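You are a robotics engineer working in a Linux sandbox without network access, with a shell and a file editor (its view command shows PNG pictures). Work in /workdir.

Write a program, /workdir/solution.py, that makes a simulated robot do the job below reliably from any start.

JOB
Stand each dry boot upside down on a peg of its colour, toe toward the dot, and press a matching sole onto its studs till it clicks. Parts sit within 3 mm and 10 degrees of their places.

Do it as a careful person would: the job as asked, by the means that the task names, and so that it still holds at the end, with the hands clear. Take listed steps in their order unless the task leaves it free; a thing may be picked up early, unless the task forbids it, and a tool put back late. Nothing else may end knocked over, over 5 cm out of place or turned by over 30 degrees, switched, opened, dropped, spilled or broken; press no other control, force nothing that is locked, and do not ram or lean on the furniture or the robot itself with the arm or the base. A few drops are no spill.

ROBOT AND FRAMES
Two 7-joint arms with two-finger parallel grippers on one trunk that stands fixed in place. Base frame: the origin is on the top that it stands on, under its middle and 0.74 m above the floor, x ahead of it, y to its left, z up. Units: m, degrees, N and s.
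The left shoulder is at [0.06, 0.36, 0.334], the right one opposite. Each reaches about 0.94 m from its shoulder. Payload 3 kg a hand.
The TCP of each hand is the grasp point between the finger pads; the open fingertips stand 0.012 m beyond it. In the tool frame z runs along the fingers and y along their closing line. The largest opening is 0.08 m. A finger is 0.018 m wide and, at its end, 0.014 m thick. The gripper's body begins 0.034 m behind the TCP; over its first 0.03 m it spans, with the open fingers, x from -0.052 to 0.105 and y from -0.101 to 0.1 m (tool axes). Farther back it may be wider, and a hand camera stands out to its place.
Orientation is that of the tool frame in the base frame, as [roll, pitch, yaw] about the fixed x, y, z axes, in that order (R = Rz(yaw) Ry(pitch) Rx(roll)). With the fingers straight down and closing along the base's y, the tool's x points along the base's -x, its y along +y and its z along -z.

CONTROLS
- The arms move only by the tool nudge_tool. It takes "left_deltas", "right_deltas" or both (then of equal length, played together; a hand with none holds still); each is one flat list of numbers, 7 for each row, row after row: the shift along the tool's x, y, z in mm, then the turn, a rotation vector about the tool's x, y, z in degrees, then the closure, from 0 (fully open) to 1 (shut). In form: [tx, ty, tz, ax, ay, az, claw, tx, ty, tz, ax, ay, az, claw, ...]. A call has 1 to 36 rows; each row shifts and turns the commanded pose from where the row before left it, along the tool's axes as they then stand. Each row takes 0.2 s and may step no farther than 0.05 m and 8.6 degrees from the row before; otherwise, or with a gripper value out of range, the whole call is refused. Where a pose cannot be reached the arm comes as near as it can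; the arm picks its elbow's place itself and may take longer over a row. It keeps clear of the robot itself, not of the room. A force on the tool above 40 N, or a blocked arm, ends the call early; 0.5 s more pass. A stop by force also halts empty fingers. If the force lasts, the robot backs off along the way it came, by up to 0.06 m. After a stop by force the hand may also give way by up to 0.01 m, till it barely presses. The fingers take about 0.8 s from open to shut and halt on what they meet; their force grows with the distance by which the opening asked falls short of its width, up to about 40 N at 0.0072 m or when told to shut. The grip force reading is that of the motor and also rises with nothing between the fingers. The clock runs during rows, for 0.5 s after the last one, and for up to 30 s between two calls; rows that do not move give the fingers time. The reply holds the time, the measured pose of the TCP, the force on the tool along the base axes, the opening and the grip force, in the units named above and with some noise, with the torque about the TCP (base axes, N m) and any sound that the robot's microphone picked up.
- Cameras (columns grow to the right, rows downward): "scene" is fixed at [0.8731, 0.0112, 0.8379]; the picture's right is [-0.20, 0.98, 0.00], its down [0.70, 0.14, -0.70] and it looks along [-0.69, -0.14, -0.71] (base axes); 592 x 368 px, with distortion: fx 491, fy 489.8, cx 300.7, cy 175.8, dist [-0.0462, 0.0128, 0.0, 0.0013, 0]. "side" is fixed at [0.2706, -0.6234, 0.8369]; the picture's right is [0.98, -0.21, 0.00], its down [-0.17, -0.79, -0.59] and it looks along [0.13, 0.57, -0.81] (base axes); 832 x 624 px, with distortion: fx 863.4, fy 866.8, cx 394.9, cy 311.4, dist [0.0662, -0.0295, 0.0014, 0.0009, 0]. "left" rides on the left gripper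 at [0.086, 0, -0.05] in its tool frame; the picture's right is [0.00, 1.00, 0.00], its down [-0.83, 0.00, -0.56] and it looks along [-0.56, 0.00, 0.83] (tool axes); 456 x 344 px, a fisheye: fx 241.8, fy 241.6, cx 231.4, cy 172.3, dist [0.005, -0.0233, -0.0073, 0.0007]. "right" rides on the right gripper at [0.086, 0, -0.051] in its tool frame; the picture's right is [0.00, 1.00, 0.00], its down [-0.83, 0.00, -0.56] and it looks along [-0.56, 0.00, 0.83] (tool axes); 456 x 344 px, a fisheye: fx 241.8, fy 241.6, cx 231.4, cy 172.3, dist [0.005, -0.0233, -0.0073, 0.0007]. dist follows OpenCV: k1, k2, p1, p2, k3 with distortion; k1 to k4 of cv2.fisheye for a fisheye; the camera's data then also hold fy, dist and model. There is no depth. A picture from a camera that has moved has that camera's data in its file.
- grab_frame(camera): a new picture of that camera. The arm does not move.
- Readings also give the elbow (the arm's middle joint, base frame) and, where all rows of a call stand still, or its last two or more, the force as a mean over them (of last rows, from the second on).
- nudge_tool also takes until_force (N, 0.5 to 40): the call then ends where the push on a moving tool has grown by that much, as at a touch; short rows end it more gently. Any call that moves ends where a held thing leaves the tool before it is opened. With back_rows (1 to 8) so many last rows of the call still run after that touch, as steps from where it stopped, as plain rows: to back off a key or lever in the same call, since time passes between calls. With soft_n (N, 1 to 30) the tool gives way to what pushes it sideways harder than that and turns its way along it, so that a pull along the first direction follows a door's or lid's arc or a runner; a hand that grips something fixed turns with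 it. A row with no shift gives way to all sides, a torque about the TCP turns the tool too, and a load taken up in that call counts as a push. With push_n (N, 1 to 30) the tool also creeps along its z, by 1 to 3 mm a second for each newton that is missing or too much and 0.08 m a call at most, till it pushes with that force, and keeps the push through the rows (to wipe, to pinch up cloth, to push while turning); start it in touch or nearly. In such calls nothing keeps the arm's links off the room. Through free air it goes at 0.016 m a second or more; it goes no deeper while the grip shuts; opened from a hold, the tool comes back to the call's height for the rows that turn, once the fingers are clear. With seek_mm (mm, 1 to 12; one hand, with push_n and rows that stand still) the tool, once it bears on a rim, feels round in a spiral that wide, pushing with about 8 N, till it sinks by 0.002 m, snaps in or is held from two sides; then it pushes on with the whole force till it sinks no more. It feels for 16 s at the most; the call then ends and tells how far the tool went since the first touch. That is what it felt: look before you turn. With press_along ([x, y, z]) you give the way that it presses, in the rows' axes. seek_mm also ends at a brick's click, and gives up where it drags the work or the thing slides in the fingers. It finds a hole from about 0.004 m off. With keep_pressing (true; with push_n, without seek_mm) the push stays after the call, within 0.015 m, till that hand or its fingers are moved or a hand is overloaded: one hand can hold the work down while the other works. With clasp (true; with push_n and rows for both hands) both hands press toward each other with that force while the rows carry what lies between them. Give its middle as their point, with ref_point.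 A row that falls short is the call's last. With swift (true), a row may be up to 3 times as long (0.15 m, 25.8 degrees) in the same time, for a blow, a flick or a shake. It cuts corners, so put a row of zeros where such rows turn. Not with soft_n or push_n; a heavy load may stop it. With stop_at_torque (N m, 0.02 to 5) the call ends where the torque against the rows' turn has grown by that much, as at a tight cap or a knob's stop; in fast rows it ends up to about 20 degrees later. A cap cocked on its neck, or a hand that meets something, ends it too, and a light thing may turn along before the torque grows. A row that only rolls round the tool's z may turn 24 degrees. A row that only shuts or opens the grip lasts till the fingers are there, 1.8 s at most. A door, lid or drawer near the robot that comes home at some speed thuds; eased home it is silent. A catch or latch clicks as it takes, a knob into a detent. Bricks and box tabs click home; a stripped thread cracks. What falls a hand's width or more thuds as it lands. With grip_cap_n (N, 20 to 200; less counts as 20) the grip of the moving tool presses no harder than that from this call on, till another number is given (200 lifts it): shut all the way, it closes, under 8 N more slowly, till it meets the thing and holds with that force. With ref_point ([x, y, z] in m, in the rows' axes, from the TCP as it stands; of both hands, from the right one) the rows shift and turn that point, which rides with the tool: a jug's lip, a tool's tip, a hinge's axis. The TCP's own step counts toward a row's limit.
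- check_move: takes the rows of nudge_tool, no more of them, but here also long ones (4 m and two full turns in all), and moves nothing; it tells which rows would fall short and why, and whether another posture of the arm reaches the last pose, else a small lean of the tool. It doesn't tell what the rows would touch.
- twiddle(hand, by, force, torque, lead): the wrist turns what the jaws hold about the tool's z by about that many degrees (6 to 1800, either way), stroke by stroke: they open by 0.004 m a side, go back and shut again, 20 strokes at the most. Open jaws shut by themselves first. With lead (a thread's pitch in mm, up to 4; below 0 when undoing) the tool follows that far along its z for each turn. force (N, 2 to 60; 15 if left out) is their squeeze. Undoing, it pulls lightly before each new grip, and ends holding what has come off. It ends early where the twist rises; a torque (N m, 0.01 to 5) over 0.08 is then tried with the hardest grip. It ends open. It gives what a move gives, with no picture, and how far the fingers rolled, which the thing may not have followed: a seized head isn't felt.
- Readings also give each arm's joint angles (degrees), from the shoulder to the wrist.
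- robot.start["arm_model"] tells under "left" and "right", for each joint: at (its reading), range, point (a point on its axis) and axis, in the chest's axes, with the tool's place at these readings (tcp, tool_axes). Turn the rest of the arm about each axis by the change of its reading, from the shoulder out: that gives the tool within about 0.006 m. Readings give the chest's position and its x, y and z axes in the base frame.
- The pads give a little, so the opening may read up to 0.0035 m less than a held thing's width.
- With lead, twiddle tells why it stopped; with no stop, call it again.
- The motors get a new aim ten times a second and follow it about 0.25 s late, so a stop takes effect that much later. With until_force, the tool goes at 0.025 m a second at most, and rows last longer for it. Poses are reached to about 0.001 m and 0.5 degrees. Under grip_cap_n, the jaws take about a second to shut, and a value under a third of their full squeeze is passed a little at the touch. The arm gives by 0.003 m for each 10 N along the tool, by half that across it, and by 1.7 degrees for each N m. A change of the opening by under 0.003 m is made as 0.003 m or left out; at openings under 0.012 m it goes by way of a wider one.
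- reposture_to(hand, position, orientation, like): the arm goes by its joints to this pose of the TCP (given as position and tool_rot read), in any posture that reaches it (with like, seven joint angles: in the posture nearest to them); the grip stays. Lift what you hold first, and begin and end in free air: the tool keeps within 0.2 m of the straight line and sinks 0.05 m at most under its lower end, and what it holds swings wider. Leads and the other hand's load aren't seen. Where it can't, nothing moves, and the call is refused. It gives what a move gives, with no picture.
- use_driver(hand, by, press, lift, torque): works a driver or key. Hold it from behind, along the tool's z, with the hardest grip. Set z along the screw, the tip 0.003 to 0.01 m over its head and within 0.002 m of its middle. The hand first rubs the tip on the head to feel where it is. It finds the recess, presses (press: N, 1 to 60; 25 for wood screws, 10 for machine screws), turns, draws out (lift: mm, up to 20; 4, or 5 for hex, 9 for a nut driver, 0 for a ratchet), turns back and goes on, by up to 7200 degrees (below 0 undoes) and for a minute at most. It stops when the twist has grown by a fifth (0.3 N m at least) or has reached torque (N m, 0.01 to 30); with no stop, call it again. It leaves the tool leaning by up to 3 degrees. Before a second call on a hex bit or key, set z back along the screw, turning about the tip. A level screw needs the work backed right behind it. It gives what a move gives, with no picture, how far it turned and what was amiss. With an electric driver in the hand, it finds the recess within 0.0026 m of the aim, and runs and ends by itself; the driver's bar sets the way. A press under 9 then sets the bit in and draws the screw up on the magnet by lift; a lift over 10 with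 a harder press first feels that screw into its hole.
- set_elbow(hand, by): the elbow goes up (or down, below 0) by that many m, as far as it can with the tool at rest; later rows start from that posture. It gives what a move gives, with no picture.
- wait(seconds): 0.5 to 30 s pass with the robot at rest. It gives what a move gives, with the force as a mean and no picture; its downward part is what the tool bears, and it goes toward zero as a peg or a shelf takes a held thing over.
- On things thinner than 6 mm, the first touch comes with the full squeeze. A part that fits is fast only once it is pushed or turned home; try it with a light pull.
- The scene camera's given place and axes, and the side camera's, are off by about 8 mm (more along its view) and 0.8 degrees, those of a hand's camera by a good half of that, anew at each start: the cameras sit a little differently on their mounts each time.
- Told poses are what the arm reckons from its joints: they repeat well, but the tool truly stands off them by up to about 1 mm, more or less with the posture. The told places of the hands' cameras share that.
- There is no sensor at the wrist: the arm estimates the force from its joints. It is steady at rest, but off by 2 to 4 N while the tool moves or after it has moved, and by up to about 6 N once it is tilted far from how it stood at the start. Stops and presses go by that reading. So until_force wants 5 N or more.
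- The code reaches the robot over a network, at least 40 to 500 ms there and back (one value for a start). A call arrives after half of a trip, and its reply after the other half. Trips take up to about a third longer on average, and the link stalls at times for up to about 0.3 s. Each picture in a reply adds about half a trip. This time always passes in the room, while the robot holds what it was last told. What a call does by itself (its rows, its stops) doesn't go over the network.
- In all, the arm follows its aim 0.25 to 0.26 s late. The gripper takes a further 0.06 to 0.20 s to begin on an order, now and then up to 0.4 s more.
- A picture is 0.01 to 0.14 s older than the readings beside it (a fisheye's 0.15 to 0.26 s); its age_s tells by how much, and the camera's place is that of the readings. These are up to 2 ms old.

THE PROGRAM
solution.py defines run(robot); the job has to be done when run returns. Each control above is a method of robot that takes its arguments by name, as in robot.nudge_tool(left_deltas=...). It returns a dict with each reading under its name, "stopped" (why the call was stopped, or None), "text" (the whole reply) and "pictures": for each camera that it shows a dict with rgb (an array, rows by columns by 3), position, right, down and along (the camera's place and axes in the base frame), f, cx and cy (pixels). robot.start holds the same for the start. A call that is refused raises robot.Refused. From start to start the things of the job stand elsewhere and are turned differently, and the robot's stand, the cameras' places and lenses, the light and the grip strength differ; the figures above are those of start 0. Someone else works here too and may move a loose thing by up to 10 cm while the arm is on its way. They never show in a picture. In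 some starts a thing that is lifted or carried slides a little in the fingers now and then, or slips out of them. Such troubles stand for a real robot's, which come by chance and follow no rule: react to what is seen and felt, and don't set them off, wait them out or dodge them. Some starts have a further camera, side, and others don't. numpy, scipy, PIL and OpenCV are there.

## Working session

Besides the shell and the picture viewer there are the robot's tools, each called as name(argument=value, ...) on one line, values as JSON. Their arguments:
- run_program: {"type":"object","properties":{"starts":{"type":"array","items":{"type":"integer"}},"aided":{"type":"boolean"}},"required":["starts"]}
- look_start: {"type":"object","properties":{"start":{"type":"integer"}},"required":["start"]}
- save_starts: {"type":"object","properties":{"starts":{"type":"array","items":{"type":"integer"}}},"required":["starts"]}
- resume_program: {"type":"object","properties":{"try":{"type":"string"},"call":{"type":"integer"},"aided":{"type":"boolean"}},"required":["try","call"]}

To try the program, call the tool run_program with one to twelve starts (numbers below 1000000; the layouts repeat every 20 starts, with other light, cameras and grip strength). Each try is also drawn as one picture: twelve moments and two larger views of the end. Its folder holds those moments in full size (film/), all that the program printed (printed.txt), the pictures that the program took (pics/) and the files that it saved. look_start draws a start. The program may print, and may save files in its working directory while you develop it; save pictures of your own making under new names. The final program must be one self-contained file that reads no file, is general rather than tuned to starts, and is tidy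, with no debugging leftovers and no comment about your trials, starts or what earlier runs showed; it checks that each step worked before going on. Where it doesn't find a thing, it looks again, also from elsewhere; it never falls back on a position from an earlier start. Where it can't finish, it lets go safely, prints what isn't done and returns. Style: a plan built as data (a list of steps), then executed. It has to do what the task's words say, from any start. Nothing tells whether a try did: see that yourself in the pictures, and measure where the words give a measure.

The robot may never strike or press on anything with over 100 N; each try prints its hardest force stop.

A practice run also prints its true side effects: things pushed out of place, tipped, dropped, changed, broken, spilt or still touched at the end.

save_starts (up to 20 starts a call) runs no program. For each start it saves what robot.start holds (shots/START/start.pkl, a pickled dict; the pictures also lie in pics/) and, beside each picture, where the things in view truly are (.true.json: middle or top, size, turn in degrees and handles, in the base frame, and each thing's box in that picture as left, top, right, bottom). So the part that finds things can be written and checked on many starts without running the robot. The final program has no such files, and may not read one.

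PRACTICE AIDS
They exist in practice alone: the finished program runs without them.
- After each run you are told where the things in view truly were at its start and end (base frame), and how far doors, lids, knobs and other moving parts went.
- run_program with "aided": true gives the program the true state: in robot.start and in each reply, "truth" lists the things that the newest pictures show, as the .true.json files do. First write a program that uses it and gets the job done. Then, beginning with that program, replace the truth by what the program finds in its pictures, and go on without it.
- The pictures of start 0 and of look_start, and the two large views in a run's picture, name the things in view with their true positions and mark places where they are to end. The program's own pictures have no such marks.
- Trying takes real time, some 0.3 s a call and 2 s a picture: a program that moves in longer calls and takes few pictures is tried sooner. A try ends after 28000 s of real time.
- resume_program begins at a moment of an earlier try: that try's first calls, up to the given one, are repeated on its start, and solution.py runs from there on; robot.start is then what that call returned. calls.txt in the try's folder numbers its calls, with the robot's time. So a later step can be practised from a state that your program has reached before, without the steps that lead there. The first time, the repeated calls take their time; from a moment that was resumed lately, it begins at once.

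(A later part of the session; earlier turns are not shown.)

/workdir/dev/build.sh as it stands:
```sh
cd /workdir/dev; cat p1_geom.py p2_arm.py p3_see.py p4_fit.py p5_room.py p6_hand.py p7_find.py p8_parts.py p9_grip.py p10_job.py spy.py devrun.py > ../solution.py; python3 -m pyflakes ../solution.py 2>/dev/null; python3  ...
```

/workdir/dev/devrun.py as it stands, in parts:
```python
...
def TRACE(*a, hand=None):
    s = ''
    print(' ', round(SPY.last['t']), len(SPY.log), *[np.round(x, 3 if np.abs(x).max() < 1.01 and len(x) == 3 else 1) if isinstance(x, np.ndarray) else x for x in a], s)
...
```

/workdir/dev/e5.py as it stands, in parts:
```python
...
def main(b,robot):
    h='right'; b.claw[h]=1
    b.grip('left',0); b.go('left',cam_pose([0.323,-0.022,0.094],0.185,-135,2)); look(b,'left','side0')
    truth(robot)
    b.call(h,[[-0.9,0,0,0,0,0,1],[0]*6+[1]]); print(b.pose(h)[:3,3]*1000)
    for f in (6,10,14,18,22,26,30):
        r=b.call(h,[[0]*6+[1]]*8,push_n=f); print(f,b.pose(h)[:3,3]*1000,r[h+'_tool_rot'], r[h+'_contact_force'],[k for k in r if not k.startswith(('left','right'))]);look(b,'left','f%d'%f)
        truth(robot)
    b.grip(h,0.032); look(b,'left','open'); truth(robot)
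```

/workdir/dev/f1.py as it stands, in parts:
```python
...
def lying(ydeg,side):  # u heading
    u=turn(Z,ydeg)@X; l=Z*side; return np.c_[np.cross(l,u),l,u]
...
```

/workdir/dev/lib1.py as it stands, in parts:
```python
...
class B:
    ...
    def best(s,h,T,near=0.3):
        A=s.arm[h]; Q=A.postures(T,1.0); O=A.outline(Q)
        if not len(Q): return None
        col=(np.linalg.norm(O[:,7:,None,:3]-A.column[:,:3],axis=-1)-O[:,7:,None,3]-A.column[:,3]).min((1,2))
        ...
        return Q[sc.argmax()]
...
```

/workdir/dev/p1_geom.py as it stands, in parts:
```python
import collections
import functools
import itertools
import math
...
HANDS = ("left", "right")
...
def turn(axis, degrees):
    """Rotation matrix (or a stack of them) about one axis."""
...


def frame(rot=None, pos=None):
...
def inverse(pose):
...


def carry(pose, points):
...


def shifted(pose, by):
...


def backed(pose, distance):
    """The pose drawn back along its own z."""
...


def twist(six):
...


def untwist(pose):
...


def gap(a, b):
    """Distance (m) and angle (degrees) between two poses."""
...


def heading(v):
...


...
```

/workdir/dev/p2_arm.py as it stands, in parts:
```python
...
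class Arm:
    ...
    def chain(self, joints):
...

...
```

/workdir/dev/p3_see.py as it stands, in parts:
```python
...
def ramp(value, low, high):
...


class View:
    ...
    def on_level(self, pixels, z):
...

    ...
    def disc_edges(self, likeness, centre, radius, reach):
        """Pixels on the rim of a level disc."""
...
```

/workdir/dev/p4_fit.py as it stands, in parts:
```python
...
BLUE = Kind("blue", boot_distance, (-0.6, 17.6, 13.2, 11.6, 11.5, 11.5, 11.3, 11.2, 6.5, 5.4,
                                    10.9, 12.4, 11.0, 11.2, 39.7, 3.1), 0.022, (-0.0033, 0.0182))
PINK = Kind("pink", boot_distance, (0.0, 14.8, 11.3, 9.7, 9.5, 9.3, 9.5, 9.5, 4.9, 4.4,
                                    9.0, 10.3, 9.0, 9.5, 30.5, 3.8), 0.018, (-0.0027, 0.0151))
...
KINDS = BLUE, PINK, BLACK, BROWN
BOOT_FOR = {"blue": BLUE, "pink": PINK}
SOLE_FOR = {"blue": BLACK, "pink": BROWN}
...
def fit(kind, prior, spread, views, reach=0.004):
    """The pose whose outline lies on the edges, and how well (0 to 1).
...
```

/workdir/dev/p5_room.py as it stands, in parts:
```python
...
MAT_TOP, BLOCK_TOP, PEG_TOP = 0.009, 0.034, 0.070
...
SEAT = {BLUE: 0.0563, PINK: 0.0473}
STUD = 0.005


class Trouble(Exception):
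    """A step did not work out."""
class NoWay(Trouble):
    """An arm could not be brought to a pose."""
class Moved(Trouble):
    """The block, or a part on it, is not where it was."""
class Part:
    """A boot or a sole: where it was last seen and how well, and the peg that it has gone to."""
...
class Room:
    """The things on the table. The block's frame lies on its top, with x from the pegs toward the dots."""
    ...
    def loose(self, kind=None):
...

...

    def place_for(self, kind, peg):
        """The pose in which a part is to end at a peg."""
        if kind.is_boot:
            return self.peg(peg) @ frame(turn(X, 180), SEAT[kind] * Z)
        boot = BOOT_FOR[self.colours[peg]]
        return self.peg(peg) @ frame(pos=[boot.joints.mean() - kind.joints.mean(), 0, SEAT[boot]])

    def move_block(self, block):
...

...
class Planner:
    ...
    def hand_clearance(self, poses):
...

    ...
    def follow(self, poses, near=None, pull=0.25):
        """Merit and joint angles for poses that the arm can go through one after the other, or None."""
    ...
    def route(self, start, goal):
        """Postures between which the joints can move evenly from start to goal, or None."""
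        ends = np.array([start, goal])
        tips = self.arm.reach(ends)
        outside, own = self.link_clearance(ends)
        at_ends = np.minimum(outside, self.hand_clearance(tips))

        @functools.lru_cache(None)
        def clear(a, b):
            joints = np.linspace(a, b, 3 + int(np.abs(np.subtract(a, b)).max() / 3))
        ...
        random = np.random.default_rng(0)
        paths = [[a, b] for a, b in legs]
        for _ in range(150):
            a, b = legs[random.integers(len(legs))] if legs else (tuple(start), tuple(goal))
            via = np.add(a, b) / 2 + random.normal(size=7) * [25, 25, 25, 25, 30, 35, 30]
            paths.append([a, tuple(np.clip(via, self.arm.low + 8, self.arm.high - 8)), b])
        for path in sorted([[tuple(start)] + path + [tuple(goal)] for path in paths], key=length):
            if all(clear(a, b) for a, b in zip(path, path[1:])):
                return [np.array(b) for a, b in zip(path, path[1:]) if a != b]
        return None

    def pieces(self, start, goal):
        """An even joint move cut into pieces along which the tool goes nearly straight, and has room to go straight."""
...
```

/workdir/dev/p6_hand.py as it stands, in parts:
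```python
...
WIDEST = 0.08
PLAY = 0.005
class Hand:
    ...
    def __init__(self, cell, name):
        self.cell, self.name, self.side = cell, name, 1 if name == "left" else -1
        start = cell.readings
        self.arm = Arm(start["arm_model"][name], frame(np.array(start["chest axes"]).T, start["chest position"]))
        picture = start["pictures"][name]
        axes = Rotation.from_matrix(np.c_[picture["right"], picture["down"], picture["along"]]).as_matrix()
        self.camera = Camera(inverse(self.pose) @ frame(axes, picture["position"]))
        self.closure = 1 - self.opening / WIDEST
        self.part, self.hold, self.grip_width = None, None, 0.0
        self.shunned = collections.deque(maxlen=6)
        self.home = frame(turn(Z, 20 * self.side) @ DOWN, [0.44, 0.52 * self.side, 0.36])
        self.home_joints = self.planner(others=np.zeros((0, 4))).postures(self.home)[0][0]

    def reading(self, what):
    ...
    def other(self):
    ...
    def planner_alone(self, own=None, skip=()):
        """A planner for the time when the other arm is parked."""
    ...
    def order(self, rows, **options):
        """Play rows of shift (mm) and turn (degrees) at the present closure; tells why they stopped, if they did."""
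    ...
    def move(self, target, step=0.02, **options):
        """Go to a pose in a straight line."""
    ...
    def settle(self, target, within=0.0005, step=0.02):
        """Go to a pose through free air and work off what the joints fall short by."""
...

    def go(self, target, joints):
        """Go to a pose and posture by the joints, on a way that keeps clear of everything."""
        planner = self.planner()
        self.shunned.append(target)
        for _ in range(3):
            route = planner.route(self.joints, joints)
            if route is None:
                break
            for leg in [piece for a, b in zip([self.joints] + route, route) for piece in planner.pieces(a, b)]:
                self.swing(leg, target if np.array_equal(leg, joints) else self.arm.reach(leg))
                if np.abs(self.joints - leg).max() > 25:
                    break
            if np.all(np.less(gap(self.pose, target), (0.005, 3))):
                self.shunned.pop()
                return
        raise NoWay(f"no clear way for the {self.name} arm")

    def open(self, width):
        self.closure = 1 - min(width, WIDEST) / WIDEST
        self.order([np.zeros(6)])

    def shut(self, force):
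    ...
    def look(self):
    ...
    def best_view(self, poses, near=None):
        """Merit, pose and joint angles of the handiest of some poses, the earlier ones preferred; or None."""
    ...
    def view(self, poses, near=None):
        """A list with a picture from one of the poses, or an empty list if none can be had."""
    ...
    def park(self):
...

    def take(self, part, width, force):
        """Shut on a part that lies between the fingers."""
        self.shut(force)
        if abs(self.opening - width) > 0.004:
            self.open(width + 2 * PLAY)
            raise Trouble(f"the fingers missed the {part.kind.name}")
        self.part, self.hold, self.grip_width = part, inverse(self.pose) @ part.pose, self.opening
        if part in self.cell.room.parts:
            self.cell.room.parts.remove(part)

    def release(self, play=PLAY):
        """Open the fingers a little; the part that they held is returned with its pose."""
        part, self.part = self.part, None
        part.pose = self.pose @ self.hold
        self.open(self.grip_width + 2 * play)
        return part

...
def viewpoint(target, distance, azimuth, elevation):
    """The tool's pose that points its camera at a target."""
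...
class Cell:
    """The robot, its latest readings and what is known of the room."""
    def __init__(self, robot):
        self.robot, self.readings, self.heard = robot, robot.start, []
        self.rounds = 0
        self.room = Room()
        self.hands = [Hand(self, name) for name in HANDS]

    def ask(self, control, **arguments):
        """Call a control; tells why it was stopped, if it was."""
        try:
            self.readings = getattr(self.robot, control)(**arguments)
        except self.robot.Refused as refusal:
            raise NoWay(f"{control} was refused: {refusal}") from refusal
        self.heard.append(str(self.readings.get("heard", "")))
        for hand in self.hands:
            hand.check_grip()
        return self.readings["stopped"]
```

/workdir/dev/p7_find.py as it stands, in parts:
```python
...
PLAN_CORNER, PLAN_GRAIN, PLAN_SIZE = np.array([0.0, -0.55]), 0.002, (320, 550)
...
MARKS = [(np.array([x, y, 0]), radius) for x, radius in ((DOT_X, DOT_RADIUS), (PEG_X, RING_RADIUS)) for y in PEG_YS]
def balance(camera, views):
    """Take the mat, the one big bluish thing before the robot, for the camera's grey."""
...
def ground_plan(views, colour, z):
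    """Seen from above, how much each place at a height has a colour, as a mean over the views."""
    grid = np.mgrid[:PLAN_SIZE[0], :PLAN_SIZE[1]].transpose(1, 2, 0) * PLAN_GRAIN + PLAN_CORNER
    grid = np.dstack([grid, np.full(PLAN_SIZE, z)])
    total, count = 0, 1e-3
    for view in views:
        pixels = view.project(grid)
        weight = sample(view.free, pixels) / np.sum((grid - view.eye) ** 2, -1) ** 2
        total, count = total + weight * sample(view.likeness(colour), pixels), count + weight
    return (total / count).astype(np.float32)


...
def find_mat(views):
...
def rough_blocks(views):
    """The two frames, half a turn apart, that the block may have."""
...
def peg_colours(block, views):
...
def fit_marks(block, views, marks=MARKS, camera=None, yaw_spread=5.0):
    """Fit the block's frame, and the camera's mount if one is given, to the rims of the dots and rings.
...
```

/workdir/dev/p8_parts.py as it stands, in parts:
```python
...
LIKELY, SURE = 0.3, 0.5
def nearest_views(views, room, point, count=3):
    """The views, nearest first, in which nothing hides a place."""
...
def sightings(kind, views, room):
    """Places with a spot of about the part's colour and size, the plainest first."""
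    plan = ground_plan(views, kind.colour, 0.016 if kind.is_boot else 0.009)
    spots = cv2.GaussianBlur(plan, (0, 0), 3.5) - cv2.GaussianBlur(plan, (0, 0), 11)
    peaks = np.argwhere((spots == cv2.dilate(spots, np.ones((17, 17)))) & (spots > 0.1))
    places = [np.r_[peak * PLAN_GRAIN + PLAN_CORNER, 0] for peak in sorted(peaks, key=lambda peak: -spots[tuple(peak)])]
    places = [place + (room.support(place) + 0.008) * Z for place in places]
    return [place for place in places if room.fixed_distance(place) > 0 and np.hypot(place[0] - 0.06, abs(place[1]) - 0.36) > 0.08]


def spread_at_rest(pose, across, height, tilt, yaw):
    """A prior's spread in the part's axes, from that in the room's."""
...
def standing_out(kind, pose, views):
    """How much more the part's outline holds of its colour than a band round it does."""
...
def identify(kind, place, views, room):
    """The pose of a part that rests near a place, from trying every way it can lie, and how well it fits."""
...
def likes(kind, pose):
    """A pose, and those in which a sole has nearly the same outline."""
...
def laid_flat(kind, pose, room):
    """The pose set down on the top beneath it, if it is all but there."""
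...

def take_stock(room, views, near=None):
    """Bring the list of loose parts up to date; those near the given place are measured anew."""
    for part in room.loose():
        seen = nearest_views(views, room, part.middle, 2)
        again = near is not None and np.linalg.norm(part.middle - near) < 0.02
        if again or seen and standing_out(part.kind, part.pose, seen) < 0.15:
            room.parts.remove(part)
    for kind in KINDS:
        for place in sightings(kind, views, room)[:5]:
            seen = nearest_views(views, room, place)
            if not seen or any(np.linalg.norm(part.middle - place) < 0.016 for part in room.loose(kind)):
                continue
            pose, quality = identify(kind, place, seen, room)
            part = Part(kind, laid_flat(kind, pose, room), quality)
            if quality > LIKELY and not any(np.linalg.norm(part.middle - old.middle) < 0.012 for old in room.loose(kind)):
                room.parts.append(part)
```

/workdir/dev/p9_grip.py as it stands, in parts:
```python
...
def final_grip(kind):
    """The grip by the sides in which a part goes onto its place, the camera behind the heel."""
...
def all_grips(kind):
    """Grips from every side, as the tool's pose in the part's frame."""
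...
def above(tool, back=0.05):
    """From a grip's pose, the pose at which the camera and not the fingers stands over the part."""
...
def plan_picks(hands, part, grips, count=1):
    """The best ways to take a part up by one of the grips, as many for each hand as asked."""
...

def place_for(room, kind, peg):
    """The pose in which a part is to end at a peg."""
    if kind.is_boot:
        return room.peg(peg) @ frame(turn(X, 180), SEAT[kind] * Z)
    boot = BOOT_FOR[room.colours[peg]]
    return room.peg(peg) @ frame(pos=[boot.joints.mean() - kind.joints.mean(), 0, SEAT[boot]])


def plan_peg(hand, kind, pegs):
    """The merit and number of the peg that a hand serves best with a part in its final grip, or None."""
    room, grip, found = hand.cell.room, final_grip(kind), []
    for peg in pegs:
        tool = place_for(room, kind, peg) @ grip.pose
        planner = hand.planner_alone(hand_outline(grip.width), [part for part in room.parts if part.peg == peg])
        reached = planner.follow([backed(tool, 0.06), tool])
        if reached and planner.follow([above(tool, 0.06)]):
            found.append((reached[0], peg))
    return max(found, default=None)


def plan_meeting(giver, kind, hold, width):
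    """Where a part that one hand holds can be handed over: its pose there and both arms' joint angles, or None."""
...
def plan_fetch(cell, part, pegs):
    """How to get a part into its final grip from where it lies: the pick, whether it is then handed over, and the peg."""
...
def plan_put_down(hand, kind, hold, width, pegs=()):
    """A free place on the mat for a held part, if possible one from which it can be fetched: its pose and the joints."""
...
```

```bash
cd /workdir/dev
python3 - <<'E'
def sub(f,a,b,cnt=1):
    s=open(f).read(); assert a in s,(f,a); open(f,'w').write(s.replace(a,b,cnt))
s=open('p6_hand.py').read()
a=s.index('    def go(self'); b=s.index('    def open(self')
s=s[:a]+'''    def go(self, target, joints):
        """Go to a pose and posture by the joints, on a way that keeps clear of everything.

        A pose that is not reached is shunned for the rest of the step."""
        planner = self.planner()
        with contextlib.suppress(NoWay):
            for _ in range(3):
                route = planner.route(self.joints, joints)
                for leg in [piece for a, b in zip([self.joints] + route, route) for piece in planner.pieces(a, b)]:
                    self.swing(leg, target if np.array_equal(leg, joints) else self.arm.reach(leg))
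                    if np.abs(self.joints - leg).max() > 25:
                        break
                if np.all(np.less(gap(self.pose, target), (0.005, 3))):
                    return
        self.shunned.append(target)
        raise NoWay(f"no clear way for the {self.name} arm")

'''+s[b:]
s=s.replace("self.shunned = collections.deque(maxlen=6)","self.shunned = []")
s=s.replace('''        self.robot, self.readings, self.heard = robot, robot.start, []
        self.rounds = 0
        self.room = Room()
''','''        self.robot, self.readings, self.clicked = robot, robot.start, False
        self.room, self.overviews, self.tried = Room(), 0, []
''')
s=s.replace('''        self.heard.append(str(self.readings.get("heard", "")))
''','''        self.clicked |= any(word in str(self.readings.get("heard")) for word in ("snap", "click"))
''')
open('p6_hand.py','w').write(s)
sub('p1_geom.py','import collections\n','import collections\nimport contextlib\n')
sub('p5_room.py','''from start to goal, or None."""''','''from start to goal."""''')
sub('p5_room.py','''                return [np.array(b) for a, b in zip(path, path[1:]) if a != b]
        return None
''','''                return [np.array(b) for a, b in zip(path, path[1:]) if a != b]
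        raise NoWay("no route was found")
''')
sub('p7_find.py','''    total, count = 0, 1e-3
''','''    total, count = np.zeros(PLAN_SIZE), 1e-3
''')
sub('p9_grip.py','''STUD = 0.005
SEAT = {BLUE: 0.0563, PINK: 0.0520}
''','')
s=open('p9_grip.py').read()
a=s.index('def place_for'); b=s.index('def plan_peg')
s=s[:a]+s[b:]
s=s.replace('place_for(room, kind, peg)','room.place_for(kind, peg)')
open('p9_grip.py','w').write(s)

s=open('p8_parts.py').read()
a=s.index('def take_stock')
s=s[:a]+'''def lying(kind, views, room):
    """The parts of a kind that lie about and are not yet known."""
    for place in sightings(kind, views, room)[:5]:
        seen = nearest_views(views, room, place)
        if seen and all(np.linalg.norm(part.middle - place) > 0.016 for part in room.loose(kind)):
            pose, quality = identify(kind, place, seen, room)
            yield Part(kind, laid_flat(kind, pose, room), quality)


def caught(kind, views, room):
    """The parts of a kind that hang at a peg without having been put there."""
    for peg in range(4):
        place = room.place_for(kind, peg)
        seen = nearest_views(views, room, place[:3, 3] + 0.012 * Z, 2)
        if seen and sum(part.peg == peg for part in room.parts) == (0 if kind.is_boot else 1):
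            starts = [place @ frame(turn(Z, yaw)) for yaw in range(0, 360, 20)] if kind.is_boot else [shifted(place, STUD * Z)]
            start = max(starts, key=lambda start: standing_out(kind, start, seen))
            if standing_out(kind, start, seen) > 0.2:
                pose, quality = fit(kind, start, (4, 4, 4, 10, 10, 15), seen, 0.006)
                yield Part(kind, pose, quality * ramp(standing_out(kind, pose, seen), 0.1, 0.4))


def take_stock(room, views, near=None):
    """Bring the list of loose parts up to date; those near the given place are measured anew."""
    for part in room.loose():
        seen = nearest_views(views, room, part.middle, 2)
        again = near is not None and np.linalg.norm(part.middle - near) < 0.02
        if again or seen and standing_out(part.kind, part.pose, seen) < 0.15:
            room.parts.remove(part)
    for kind in KINDS:
        for part in itertools.chain(caught(kind, views, room), lying(kind, views, room)):
            known = [old.middle for old in room.parts if old.kind is kind]
            if part.quality > LIKELY and all(np.linalg.norm(part.middle - middle) > 0.012 for middle in known):
                room.parts.append(part)


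'''
open('p8_parts.py','w').write(s)
E
cat > p10_job.py <<'E'
# ---------------------------------------------------------------- looking

AZIMUTHS = (0, 40, -40, 80, -80, 120, -120, 180)
ALL_ROUND = ((180, 62, 0.2), (120, 86, 0.17), (70, 64, 0.18), (0, 88, 0.16), (0, 62, 0.19), (-60, 75, 0.17))
FROM_THE_FRONT = ((180, 58, 0.22), (140, 62, 0.22), (90, 80, 0.22))


def overview(cell):
    """Pictures of the whole table from both hands, each time from other places."""
    swing, views = (0, 40, -40)[cell.overviews % 3], []
    cell.overviews += 1
    for hand in cell.hands:
        if not hand.part and hand.opening < 0.07:
            hand.open(WIDEST)
        for x, y, azimuth, elevation in ((0.42, 0.25, 130, 70), (0.20, 0.25, 180, 50), (0.25, 0.04, 180, 60), (0.25, 0.0, 70, 65)):
            views += hand.view([viewpoint(np.array([x, y * hand.side, 0]), 0.34, (azimuth + swing + more) * -hand.side, elevation)
                                for more in (0, 25, -25, 50, -50)])
    return views


def block_views(hand, ways):
    middle = hand.cell.room.block[:3, 3]
    return [view for azimuth, elevation, distance in ways for view in hand.view(
        [viewpoint(middle, distance + back, (azimuth + more) * -hand.side, elevation)
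         for back in (0, 0.05) for more in (0, 20, -20, 40, -40)])]


def set_up(cell):
    """Find the mat and the block, fit each camera's mount on the block's marks, and find the parts."""
    room = cell.room
    room.block = None
    views = overview(cell)
    for hand in cell.hands:
        balance(hand.camera, [view for view in views if view.camera is hand.camera])
    room.mat, guesses = find_mat(views), rough_blocks(views)
    room.block, blocks = guesses[0], []
    for hand in cell.hands[::-1]:
        close, fits = block_views(hand, ALL_ROUND), []
        for guess in guesses:
            hand.camera.mount = hand.camera.told_mount
            block, shares = fit_marks(guess, close, camera=hand.camera)
            fits.append((shares.mean(), block, hand.camera.mount))
        share, block, hand.camera.mount = max(fits, key=lambda option: option[0])
        TRACE("cal", hand.name, len(close), round(share, 2), block[:3, 3] * 1000)
        if share < 0.6 or len(close) < 4:
            raise Trouble(f"the {hand.name} camera did not see the block's marks well")
        guesses, room.colours = [block], peg_colours(block, close)
        blocks.append(block)
        views += close
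    room.block = frame(blocks[1][:3, :3], np.r_[(blocks[0][:2, 3] + blocks[1][:2, 3]) / 2, BLOCK_TOP])
    room.mat = find_mat(views)
    take_stock(room, views)


def measure(room, part, views):
    """Measure a part at its peg; tells how far (m, degrees) it is off its place."""
    place = room.place_for(part.kind, part.peg)
    pose, quality = fit(part.kind, place, (2, 2, 2, 4, 4, 6), views)
    TRACE("in place", part.kind.name, round(quality, 2), untwist(inverse(place) @ pose) * [1000, 1000, 1000, 57.3, 57.3, 57.3])
    if quality < 0.35:
        return math.inf, math.inf
    part.pose = pose
    return gap(place, pose)


def is_in_place(room, part, views):
    return np.all(np.less(measure(room, part, views), (0.004, 8)))


def find_block_again(cell):
    """Search the table for the block, and count the boots that no longer stand well on it as loose."""
    room = cell.room
    views = overview(cell)
    guesses = sorted(rough_blocks(views), key=lambda guess: gap(guess, room.block)[1])
    room.move_block(guesses[0])
    close = block_views(min(cell.hands, key=lambda hand: bool(hand.part)), FROM_THE_FRONT)
    block, shares = max((fit_marks(guess, close) for guess in guesses), key=lambda option: option[1].sum())
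    TRACE("block again", shares, block[:3, 3] * 1000)
    if shares.sum() < 1.5:
        raise Moved("the block's marks were not seen")
    room.move_block(block)
    room.mat = find_mat(views + close)
    for part in room.tops():
        if part.kind.is_boot and not is_in_place(room, part, close):
            room.parts.remove(part)
    take_stock(room, views + close)


def inspect(cell, place):
    """Two close pictures of a place, by the hand that gets at it best."""
    def poses(azimuths, elevation):
        return [viewpoint(place, distance, azimuth, elevation) for distance in (0.15, 0.21) for azimuth in azimuths]

    options = [(hand.best_view(poses(AZIMUTHS, 60)), hand) for hand in cell.hands]
    options = sorted([option for option in options if option[0]], key=lambda option: -option[0][0])
    for (_, pose, _), hand in options:
        if hand.opening < 0.02:
            hand.open(0.04)
        azimuth = heading(-pose[:3, 0])
        views = hand.view([pose]) + hand.view(poses(azimuth + np.array([60, -60, 30, -30, 0, 90, -90]), 76))
        if len(nearest_views(views, cell.room, place)) < 2:
            views += hand.view(poses(azimuth + np.array([180, 135, -135, 90, -90]), 85))
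        if nearest_views(views, cell.room, place):
            return views
    return []


def locate(cell, kind):
    """A loose part of a kind, just seen from close by; those that were tried in vain come last."""
    room = cell.room

    def promise(part):
        tries = sum(np.linalg.norm(part.middle - place) < 0.02 for place in cell.tried)
        return part.quality - np.linalg.norm(part.middle - room.mat[:3, 3]) - 0.3 * tries

    for search in range(4):
        if search:
            take_stock(room, overview(cell))
        for _ in range(4):
            if not room.loose(kind):
                break
            guess = max(room.loose(kind), key=promise)
            take_stock(room, inspect(cell, guess.middle), guess.middle)
            for part in room.loose(kind):
                if np.linalg.norm(part.middle - guess.middle) < 0.03:
                    if part.quality > SURE:
                        cell.tried.append(part.middle)
                        return part
                    TRACE("unsure", kind.name, round(part.quality, 2), part.middle)
                    room.parts.remove(part)
            TRACE("not at", kind.name, guess.middle)
    raise Trouble(f"no loose {kind.name} was found")


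# ---------------------------------------------------------------- taking up, handing over, putting down


def pick_up(pick, part):
    """Take a last look at a part, grip it and lift it."""
    hand, grip, kind = pick.hand, pick.grip, part.kind
    hand.other.park()
    hand.open(grip.width + 2 * PLAY)
    tool = part.pose @ grip.pose
    top = hand.planner().follow([above(tool)], pick.joints)
    views = hand.view([above(tool)], pick.joints) if top and np.abs(top[1][0] - pick.joints).max() < 60 else []
    hand.go(backed(tool, 0.04), pick.joints)
    views.append(hand.look())
    flat = not kind.is_boot and part.pose[2, 2] > 0.9999
    spread = spread_at_rest(part.pose, 2, 0.7, 0.1 if flat else 2, 4)
    pose, quality = fit(kind, part.pose, spread, views)
    turned = not kind.is_boot and fit(kind, likes(kind, pose)[3], spread, views)[1] > quality + 0.03
    stays = gap(pose, fit(kind, pose, spread, views[-1:])[0])[0] < 0.002 and standing_out(kind, pose, views[-1:]) > 0.15
    TRACE("pick", len(views), round(quality, 2), round(standing_out(kind, pose, views[-1:]), 2), untwist(inverse(part.pose) @ pose) * [1000, 1000, 1000, 57.3, 57.3, 57.3])
    if quality < 0.4 or turned or not stays or gap(pose, part.pose)[0] > 0.005:
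        raise Trouble(f"the {kind.name} does not lie as it did")
    part.pose = pose
    tool = pose @ grip.pose
    sunk = np.clip(0.0008 - hand.planner(skip=[part]).hand_clearance(tool), 0, 0.0015)
    hand.settle(backed(tool, 0.012), 0.001)
    hand.settle(shifted(tool, sunk * Z), 0.0005, 0.006)
    hand.take(part, grip)
    hand.move(shifted(hand.pose, 0.06 * Z), 0.012)
    check_hold(hand, hand.look())


def check_hold(hand, view):
    """See how the part lies in the fingers, and take note if it has slid; a part that has slid far is a trouble."""
    kind, before = hand.part.kind, view.tool @ hand.hold
    closing = hand.hold[1, :3] ** 2
    spread = np.r_[2 - 1.7 * closing, 1.5 + 4.5 * closing]
    pose, quality = fit(kind, before, spread, [view])
    TRACE("hold", hand.name, kind.name, round(quality, 2), untwist(inverse(before) @ pose) * [1000, 1000, 1000, 57.3, 57.3, 57.3])
    if quality > SURE and np.all(np.less(gap(before, pose), (0.0017, 3.5) if kind.is_boot else (0.0007, 1.2))):
        return
    starts = [view.tool @ frame(turn(Y, tilt)) @ hand.hold for tilt in (0, 12, -12, 25, -25)]
    pose, quality = max((fit(kind, start, 2.5 * spread, [view], 0.007) for start in starts), key=lambda option: option[1])
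    pose, quality = fit(kind, pose, spread, [view])
    TRACE("SLID", round(quality, 2), untwist(inverse(before) @ pose) * [1000, 1000, 1000, 57.3, 57.3, 57.3])
    if quality > LIKELY:
        hand.hold = inverse(view.tool) @ pose
    if quality < 0.4 or np.any(np.greater(gap(hand.hold, inverse(hand.grip.pose)), (0.006, 12))):
        raise Trouble(f"the {kind.name} has slid in the {hand.name} hand")


def hand_over(giver):
    """Pass the held part to the other hand, which takes it by its final grip."""
    taker, part = giver.other, giver.part
    kind, grip = part.kind, final_grip(part.kind)
    meeting = plan_meeting(giver, kind, giver.hold, giver.grip_width)
    if not meeting:
        raise Trouble("no place was found to hand the part over")
    pose, giver_joints, taker_joints = meeting
    giver.go(pose @ inverse(giver.hold), giver_joints)
    taker.open(grip.width + 3 * PLAY)
    check_hold(giver, giver.look())
    part.pose = giver.pose @ giver.hold
    views, planner = [], taker.planner()
    for tool in (above(part.pose @ grip.pose, 0.07), backed(part.pose @ grip.pose, 0.05)):
        reached = planner.follow([tool], taker_joints, pull=3)
        if reached:
            taker.go(tool, reached[1][0])
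            views.append(taker.look())
    before = part.pose
    part.pose, quality = fit(kind, part.pose, (3, 3, 3, 5, 5, 5), views)
    TRACE("meet", len(views), round(quality, 2), untwist(inverse(before) @ part.pose) * [1000, 1000, 1000, 57.3, 57.3, 57.3], before[:3, 3])
    if quality < 0.38 or not reached:
        raise Trouble(f"the {kind.name} was not seen well in the {giver.name} hand")
    taker.settle(backed(part.pose @ grip.pose, 0.02), 0.001)
    taker.settle(part.pose @ grip.pose, 0.0006, 0.006)
    taker.take(part, grip)
    giver.release()
    giver.move(backed(giver.pose, 0.06), 0.012)
    check_hold(taker, taker.look())


def put_down(hand, pegs=()):
    """Lay the held part on a free place of the mat."""
    hand.other.park()
    found = plan_put_down(hand, hand.part.kind, hand.hold, hand.grip_width, pegs)
    if not found:
        raise Trouble(f"no place was found for the {hand.part.kind.name}")
    tool, joints = found
    hand.go(shifted(tool, 0.06 * Z), joints)
    hand.move(shifted(tool, 0.008 * Z), 0.005, until_force=8) or hand.move(tool, 0.002, until_force=6)
    hand.cell.room.parts.append(hand.release())
    hand.move(backed(hand.pose, 0.04), 0.012)


def fetch(cell, kind, pegs):
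    """Get a loose part into a hand that can bring it to one of the pegs; returns that hand and peg."""
    if any(hand.part for hand in cell.hands):
        raise Trouble("a hand is not free")
    for _ in range(4):
        part = locate(cell, kind)
        plan = plan_fetch(cell, part, pegs)
        TRACE("plan", kind.name, round(part.quality, 2), part.middle, part.pose[2, :3], plan and (plan[0].hand.name, round(plan[0].merit), round(plan[0].grip.cost), plan[1:]))
        if plan:
            pick, handed, peg = plan
            pick_up(pick, part)
            if not handed:
                return pick.hand, peg
            hand_over(pick.hand)
            if kind.is_boot:
                return pick.hand.other, peg
            put_down(pick.hand.other, pegs)
            continue
        picks = plan_picks(cell.hands, part, all_grips(kind), 3)
        pick = next((pick for pick in picks if plan_put_down(pick.hand, kind, inverse(pick.grip.pose), pick.grip.width)), None)
        if pick is None:
            raise Trouble(f"neither hand gets at the {kind.name}")
        TRACE("relocate", pick.hand.name, round(pick.merit), round(pick.grip.cost), pick.grip.width)
        pick_up(pick, part)
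        put_down(pick.hand, pegs)
    raise Trouble(f"the {kind.name} could not be brought into a good grip")


# ---------------------------------------------------------------- the job's steps

STILL = [np.zeros(6)] * 8


def views_at_peg(hand, place, height):
    """Pictures from right over a peg and from the pose at which the held part hovers over its place."""
    hover = shifted(place, height * Z) @ inverse(hand.hold)
    reached = hand.planner_alone().follow([hover, shifted(hover, -0.01 * Z)], hand.joints, pull=0.05)
    if not reached:
        raise NoWay(f"the {hand.name} hand does not get to the peg")
    hand.other.park()
    views = hand.view([above(hover, 0), above(hover, 0.03)], reached[1][0])
    hand.go(hover, reached[1][0])
    views.append(hand.look())
    check_hold(hand, views[-1])
    return views


def lower_onto_peg(hand, peg, feel):
    """Lower the held boot over a peg; tells whether it went down to its seat."""
    room, kind = hand.cell.room, hand.part.kind
    views = views_at_peg(hand, room.place_for(kind, peg), 0.06)
    taken = {part.peg for part in room.parts} | {peg}
    marks = [MARKS[peg], MARKS[peg + 4]] + [mark for index, mark in enumerate(MARKS) if index % 4 not in taken]
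    block, shares = fit_marks(room.block, views, marks, yaw_spread=2.0)
    TRACE("marks", shares[:2].round(2), (block[:3, 3] - room.block[:3, 3]) * 1000)
    if shares[:2].sum() < 0.6:
        raise Moved("the block is not where it was")
    room.move_block(block)
    place = room.place_for(kind, peg)
    seat, entry = place @ inverse(hand.hold), PEG_TOP + kind.height - place[2, 3]
    hand.settle(shifted(seat, (entry + 0.005) * Z), 0.0004)
    hand.move(shifted(seat, -0.004 * Z), 0.002, until_force=6)
    TRACE("boot down", ((hand.pose[:3, 3] - seat[:3, 3]) * 1000), hand.reading("contact_force"))
    if feel and hand.pose[2, 3] > seat[2, 3] + entry / 2:
        hand.order(STILL, push_n=8, seek_mm=4)
    if hand.pose[2, 3] < seat[2, 3] + 0.005:
        hand.move(shifted(hand.pose, 0.001 * Z))
        return True
    hand.move(shifted(hand.pose, 0.04 * Z), 0.006)
    return False


def leave_peg(hand, peg):
    """Let go of a part that sits at its peg, draw the hand back, and tell whether the part is in its place."""
    room, part = hand.cell.room, hand.release(0.0035)
    part.peg = peg
    room.parts.append(part)
    hand.move(shifted(hand.pose, 0.045 * Z), 0.008)
    return part, is_in_place(room, part, [hand.look()] + hand.view([above(hand.pose, 0.01)], hand.joints))


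def stand_boot(cell, colour, count):
    """See to it that so many boots of a colour stand on their pegs."""
    room, kind = cell.room, BOOT_FOR[colour]
    while len(room.mounted(kind)) < count:
        hand, peg = fetch(cell, kind, [peg for peg in range(4) if room.colours[peg] == colour and peg not in room.mounted(kind)])
        if not any(lower_onto_peg(hand, peg, feel) for feel in (False, True, True)):
            raise Trouble(f"the {kind.name} does not go onto its peg")
        part, stands = leave_peg(hand, peg)
        if not stands:
            raise Moved(f"the {kind.name} does not stand on its peg")


def find_studs(boot, view):
    """The middles of a standing boot's two studs, from a picture taken over them; None if they are not seen."""
    likeness, studs = 1 - view.likeness(boot.kind.colour), []
    for x in boot.kind.joints:
        centre = carry(boot.pose, [x, 0, -STUD / 2])
        for reach in (0.002, 0.001):
            rim = view.on_level(view.disc_edges(likeness, centre, 0.002, reach), centre[2])
            if len(rim) < 14:
                return None
            circle = least_squares(lambda c: np.linalg.norm(1000 * (rim - centre)[:, :2] - c[:2], axis=1) - c[2],
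                                   [0, 0, 2], loss="cauchy", f_scale=0.2).x
            centre = centre + np.r_[circle[:2], 0] / 1000
        studs.append(centre)
    TRACE("studs", *(carry(inverse(boot.pose), studs)[:, :2] * 1000))
    span = np.linalg.norm(studs[1] - studs[0]) - np.ptp(boot.kind.joints)
    return studs if abs(span) < 0.001 else None


def set_on_studs(hand, boot):
    """Set the held sole on a boot's studs and press; tells whether it clicked."""
    cell, room, kind = hand.cell, hand.cell.room, hand.part.kind
    views = views_at_peg(hand, room.place_for(kind, boot.peg), 0.035)
    if not is_in_place(room, boot, views):
        raise Moved(f"the {boot.kind.name} is not where it was")
    studs = find_studs(boot, views[0]) or carry(boot.pose, np.outer(boot.kind.joints, X) - STUD / 2 * Z)
    rot = turn(Z, heading(studs[1] - studs[0]))
    seat = frame(rot, np.mean(studs, 0) - STUD / 2 * Z - rot @ (kind.joints.mean() * X)) @ inverse(hand.hold)

    def on_top():
        return hand.pose[2, 3] > seat[2, 3] + 0.003

    hand.settle(shifted(seat, (STUD + 0.008) * Z), 0.001)
    hand.settle(shifted(seat, (STUD + 0.002) * Z), 0.00025)
    cell.clicked = False
    hand.order(STILL, push_n=7)
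    TRACE("touch", ((hand.pose[:3, 3] - seat[:3, 3]) * 1000), hand.reading("contact_force"))
    if on_top():
        hand.order(STILL, push_n=12, seek_mm=3)
        TRACE("SEEK", ((hand.pose[:3, 3] - seat[:3, 3]) * 1000), hand.reading("contact_force"))
    for force in (13, 19, 25, 30, 30):
        if cell.clicked or on_top():
            break
        hand.order(STILL, push_n=force)
    TRACE("push", force, cell.clicked, ((hand.pose[:3, 3] - seat[:3, 3]) * 1000), hand.reading("contact_force"))
    if not cell.clicked:
        hand.move(shifted(seat, 0.035 * Z), 0.005)
    return cell.clicked


def press_sole(cell, colour, count):
    """See to it that so many boots of a colour have their soles."""
    room, kind = cell.room, SOLE_FOR[colour]
    stand_boot(cell, colour, count)
    while len(room.mounted(kind)) < count:
        boots = room.mounted(BOOT_FOR[colour])
        hand, peg = fetch(cell, kind, [peg for peg in boots if peg not in room.mounted(kind)])
        if not any(set_on_studs(hand, boots[peg]) for _ in range(3)):
            raise Trouble(f"the {kind.name} does not click onto its boot")
        hand.move(shifted(room.place_for(kind, peg), 0.0005 * Z) @ inverse(hand.hold), 0.002)
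        leave_peg(hand, peg)


def check_work(cell):
    """Look the finished boots over."""
    room = cell.room
    views = block_views(cell.hands[0], FROM_THE_FRONT)
    off = [part.kind.name for part in room.tops() if not is_in_place(room, part, views)]
    if off:
        raise Trouble("not in place: " + ", ".join(off))


def clear_hands(cell):
    """Lay down what the hands hold, and bring both arms out of the way."""
    recover(cell)
    for hand in cell.hands:
        hand.park()


def recover(cell, moved=False):
    """Draw the hands back from what they are near, find the block if it was moved, and lay down what they hold."""
    for hand in cell.hands:
        if not hand.part and hand.opening < 0.005:
            hand.move(backed(hand.pose, 0.02), 0.008)
        if hand.planner().hand_clearance(hand.pose) < 0.015:
            hand.move(backed(hand.pose, 0.04), 0.008)
    if moved:
        find_block_again(cell)
    for hand in cell.hands:
        if hand.part:
            put_down(hand)


Step = collections.namedtuple("Step", "name action arguments")

SET_UP = Step("find the block and the parts", set_up, ())
PLAN = [Step(f"stand {colour} boot {count} on its peg", stand_boot, (colour, count))
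        for colour in ("pink", "blue") for count in (1, 2)]
PLAN += [Step(f"press a sole onto {colour} boot {count}", press_sole, (colour, count))
         for colour in ("pink", "blue") for count in (1, 2)]
PLAN += [Step("check the work", check_work, ()), Step("clear the hands", clear_hands, ())]
SETBACKS = Trouble, ValueError, cv2.error


def carry_out(cell, step):
    """Try a step a few times, making ready again after each trouble; tells whether it got done."""
    for hand in cell.hands:
        hand.shunned.clear()
    for _ in range(5):
        try:
            step.action(cell, *step.arguments)
            return True
        except SETBACKS as trouble:
            print(f"{step.name}: {trouble}")
            moved = isinstance(trouble, Moved)
        try:
            recover(cell, moved)
        except SETBACKS as trouble:
            print(f"while making ready again: {trouble}")
    return False


def run(robot):
    cell = Cell(robot)
    undone = [SET_UP] + PLAN
    if carry_out(cell, SET_UP):
        for _ in range(2):
            undone = [step for step in PLAN if not carry_out(cell, step)]
            if not undone:
                break
    print("not done: " + "; ".join(step.name for step in undone) if undone else "all done")


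E
python3 - <<'E'
def sub(f,a,b,cnt=1):
    s=open(f).read(); assert a in s,(f,a); open(f,'w').write(s.replace(a,b,cnt))
sub('p5_room.py','''    def place_for(self''','''    def tops(self):
        """The uppermost part at each peg that has one."""
        mounted = sorted((part for part in self.parts if part.peg is not None), key=lambda part: not part.kind.is_boot)
        return list({part.peg: part for part in mounted}.values())

    def place_for(self''')
s=open('p6_hand.py').read()
a=s.index('    def take(self'); b=s.index('    def release(self')
s=s[:a]+'''    def take(self, part, grip):
        """Shut on a part that lies between the fingers, which centres and squares it."""
        self.shut(30 if part.kind.is_boot else 200)
        if abs(self.opening - grip.width) > 0.004:
            self.open(grip.width + 2 * PLAY)
            raise Trouble(f"the fingers missed the {part.kind.name}")
        off = untwist(inverse(self.pose) @ part.pose @ grip.pose)
        self.hold = twist(off * [1, 0, 1, 1, 1, 0]) @ inverse(grip.pose)
        self.part, self.grip, self.grip_width = part, grip, self.opening
        if part in self.cell.room.parts:
            self.cell.room.parts.remove(part)

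'''+s[b:]
s=s.replace("self.part, self.hold, self.grip_width = None, None, 0.0","self.part, self.grip, self.hold, self.grip_width = None, None, None, 0.0")
open('p6_hand.py','w').write(s)
E
bash build.sh
```

```text
(no output)
```

```bash
cd /workdir/dev
python3 - <<'E'
def sub(f,a,b,cnt=1):
    s=open(f).read(); assert a in s,(f,a); open(f,'w').write(s.replace(a,b,cnt))
sub('p10_job.py','''        if not hand.part and hand.opening < 0.005:
            hand.move(backed(hand.pose, 0.02), 0.008)
''','')
E
cat > spy.py <<'E'
import pickle, time, builtins, traceback
np.set_printoptions(precision=4, suppress=True, linewidth=200)
OUT = open('trace.txt', 'w') if __name__ != '__main__' else None
def print(*a):
    builtins.print(*a, file=OUT, flush=True)
class Spy:
    def __init__(s, robot):
        s.r = robot; s.start = robot.start; s.Refused = robot.Refused; s.log = []; s.last = robot.start; s.tag = ''; s.times = {}; s.n = 0; s.calls = []
    def __getattr__(s, name):
        def call(**kw):
            t0 = time.time()
            try: r = getattr(s.r, name)(**kw)
            except s.r.Refused as e:
                s.calls.append((name, kw, None))
                if 'hand' in kw: print('   @refused', kw['hand'], np.round(s.last[kw['hand'] + '_joint angles']).astype(int), np.round(kw['like']).astype(int), np.round(kw['position'], 3))
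                else: print('   @refused', e)
                raise
            s.n += 1
            s.times.setdefault(name, []).append(time.time() - t0)
            s.calls.append((name, kw, {k: v for k, v in r.items() if k not in ('pictures', 'text')}))
            if name == 'grab_frame':
                cam = kw['camera']; d = dict(r['pictures'][cam]); d.update(cam=cam, tag=s.tag, truth=r.get('truth'), t=s.last['t'])
                for h in HANDS:
                    d[h + '_pose'] = frame(Rotation.from_euler('xyz', s.last[h + '_tool_rot'], degrees=True).as_matrix(), s.last[h + '_position'])
                    d[h + '_opening'] = s.last[h + '_opening']; d[h + '_q'] = np.array(s.last[h + '_joint angles'])
                d['state'] = dict(block=CELL.room.block, mat=CELL.room.mat, colours=CELL.room.colours, parts=[(p.kind.colour, p.pose, p.peg, p.quality) for p in CELL.room.parts],
                                  cams=[(h.camera.mount, h.camera.white) for h in CELL.hands], held=[h.part and (h.part.kind.colour, h.hold) for h in CELL.hands])
                s.log.append(d)
            elif name != 'check_move':
                s.last = r
                if r['stopped'] and kw.get('until_force') != 6 or r.get('heard') not in (None, 'snap'): print('   @', r['t'], 'call', s.n, name, r['stopped'], r.get('heard'))
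            return r
        return call
    def save(s):
        st = {k: v for k, v in s.start.items() if k != 'text'}
        pickle.dump(dict(start=st, log=s.log, calls=s.calls), open('log.pkl', 'wb'))
        print('times', {k: (len(v), round(sum(v) / len(v), 2)) for k, v in s.times.items()}, 'cpu', round(time.process_time()))
E
cat > devrun.py <<'E'
SPY = CELL = None
def TRACE(*a):
    print(' ', round(SPY.last['t']), len(SPY.log), *[np.round(x, 3 if np.abs(x).max() < 1.01 and len(x) == 3 else 2 if np.abs(x).max() < 1.01 else 1) if isinstance(x, np.ndarray) else x for x in a])
_run = run
_init = Cell.__init__
def _cell(self, robot):
    global CELL
    _init(self, robot); CELL = self
Cell.__init__ = _cell
def run(robot):
    global SPY
    SPY = Spy(robot)
    try: _run(SPY)
    finally: SPY.save()
E
bash build.sh; df -h /workdir | tail -1; du -sh ../runs/011_start6; free -g | head -2
```

```text
/dev/vda        252G  2.0G   80G   3% /
95M	../runs/011_start6
               total        used        free      shared  buff/cache   available
Mem:               3           0           3           0           0           3
```

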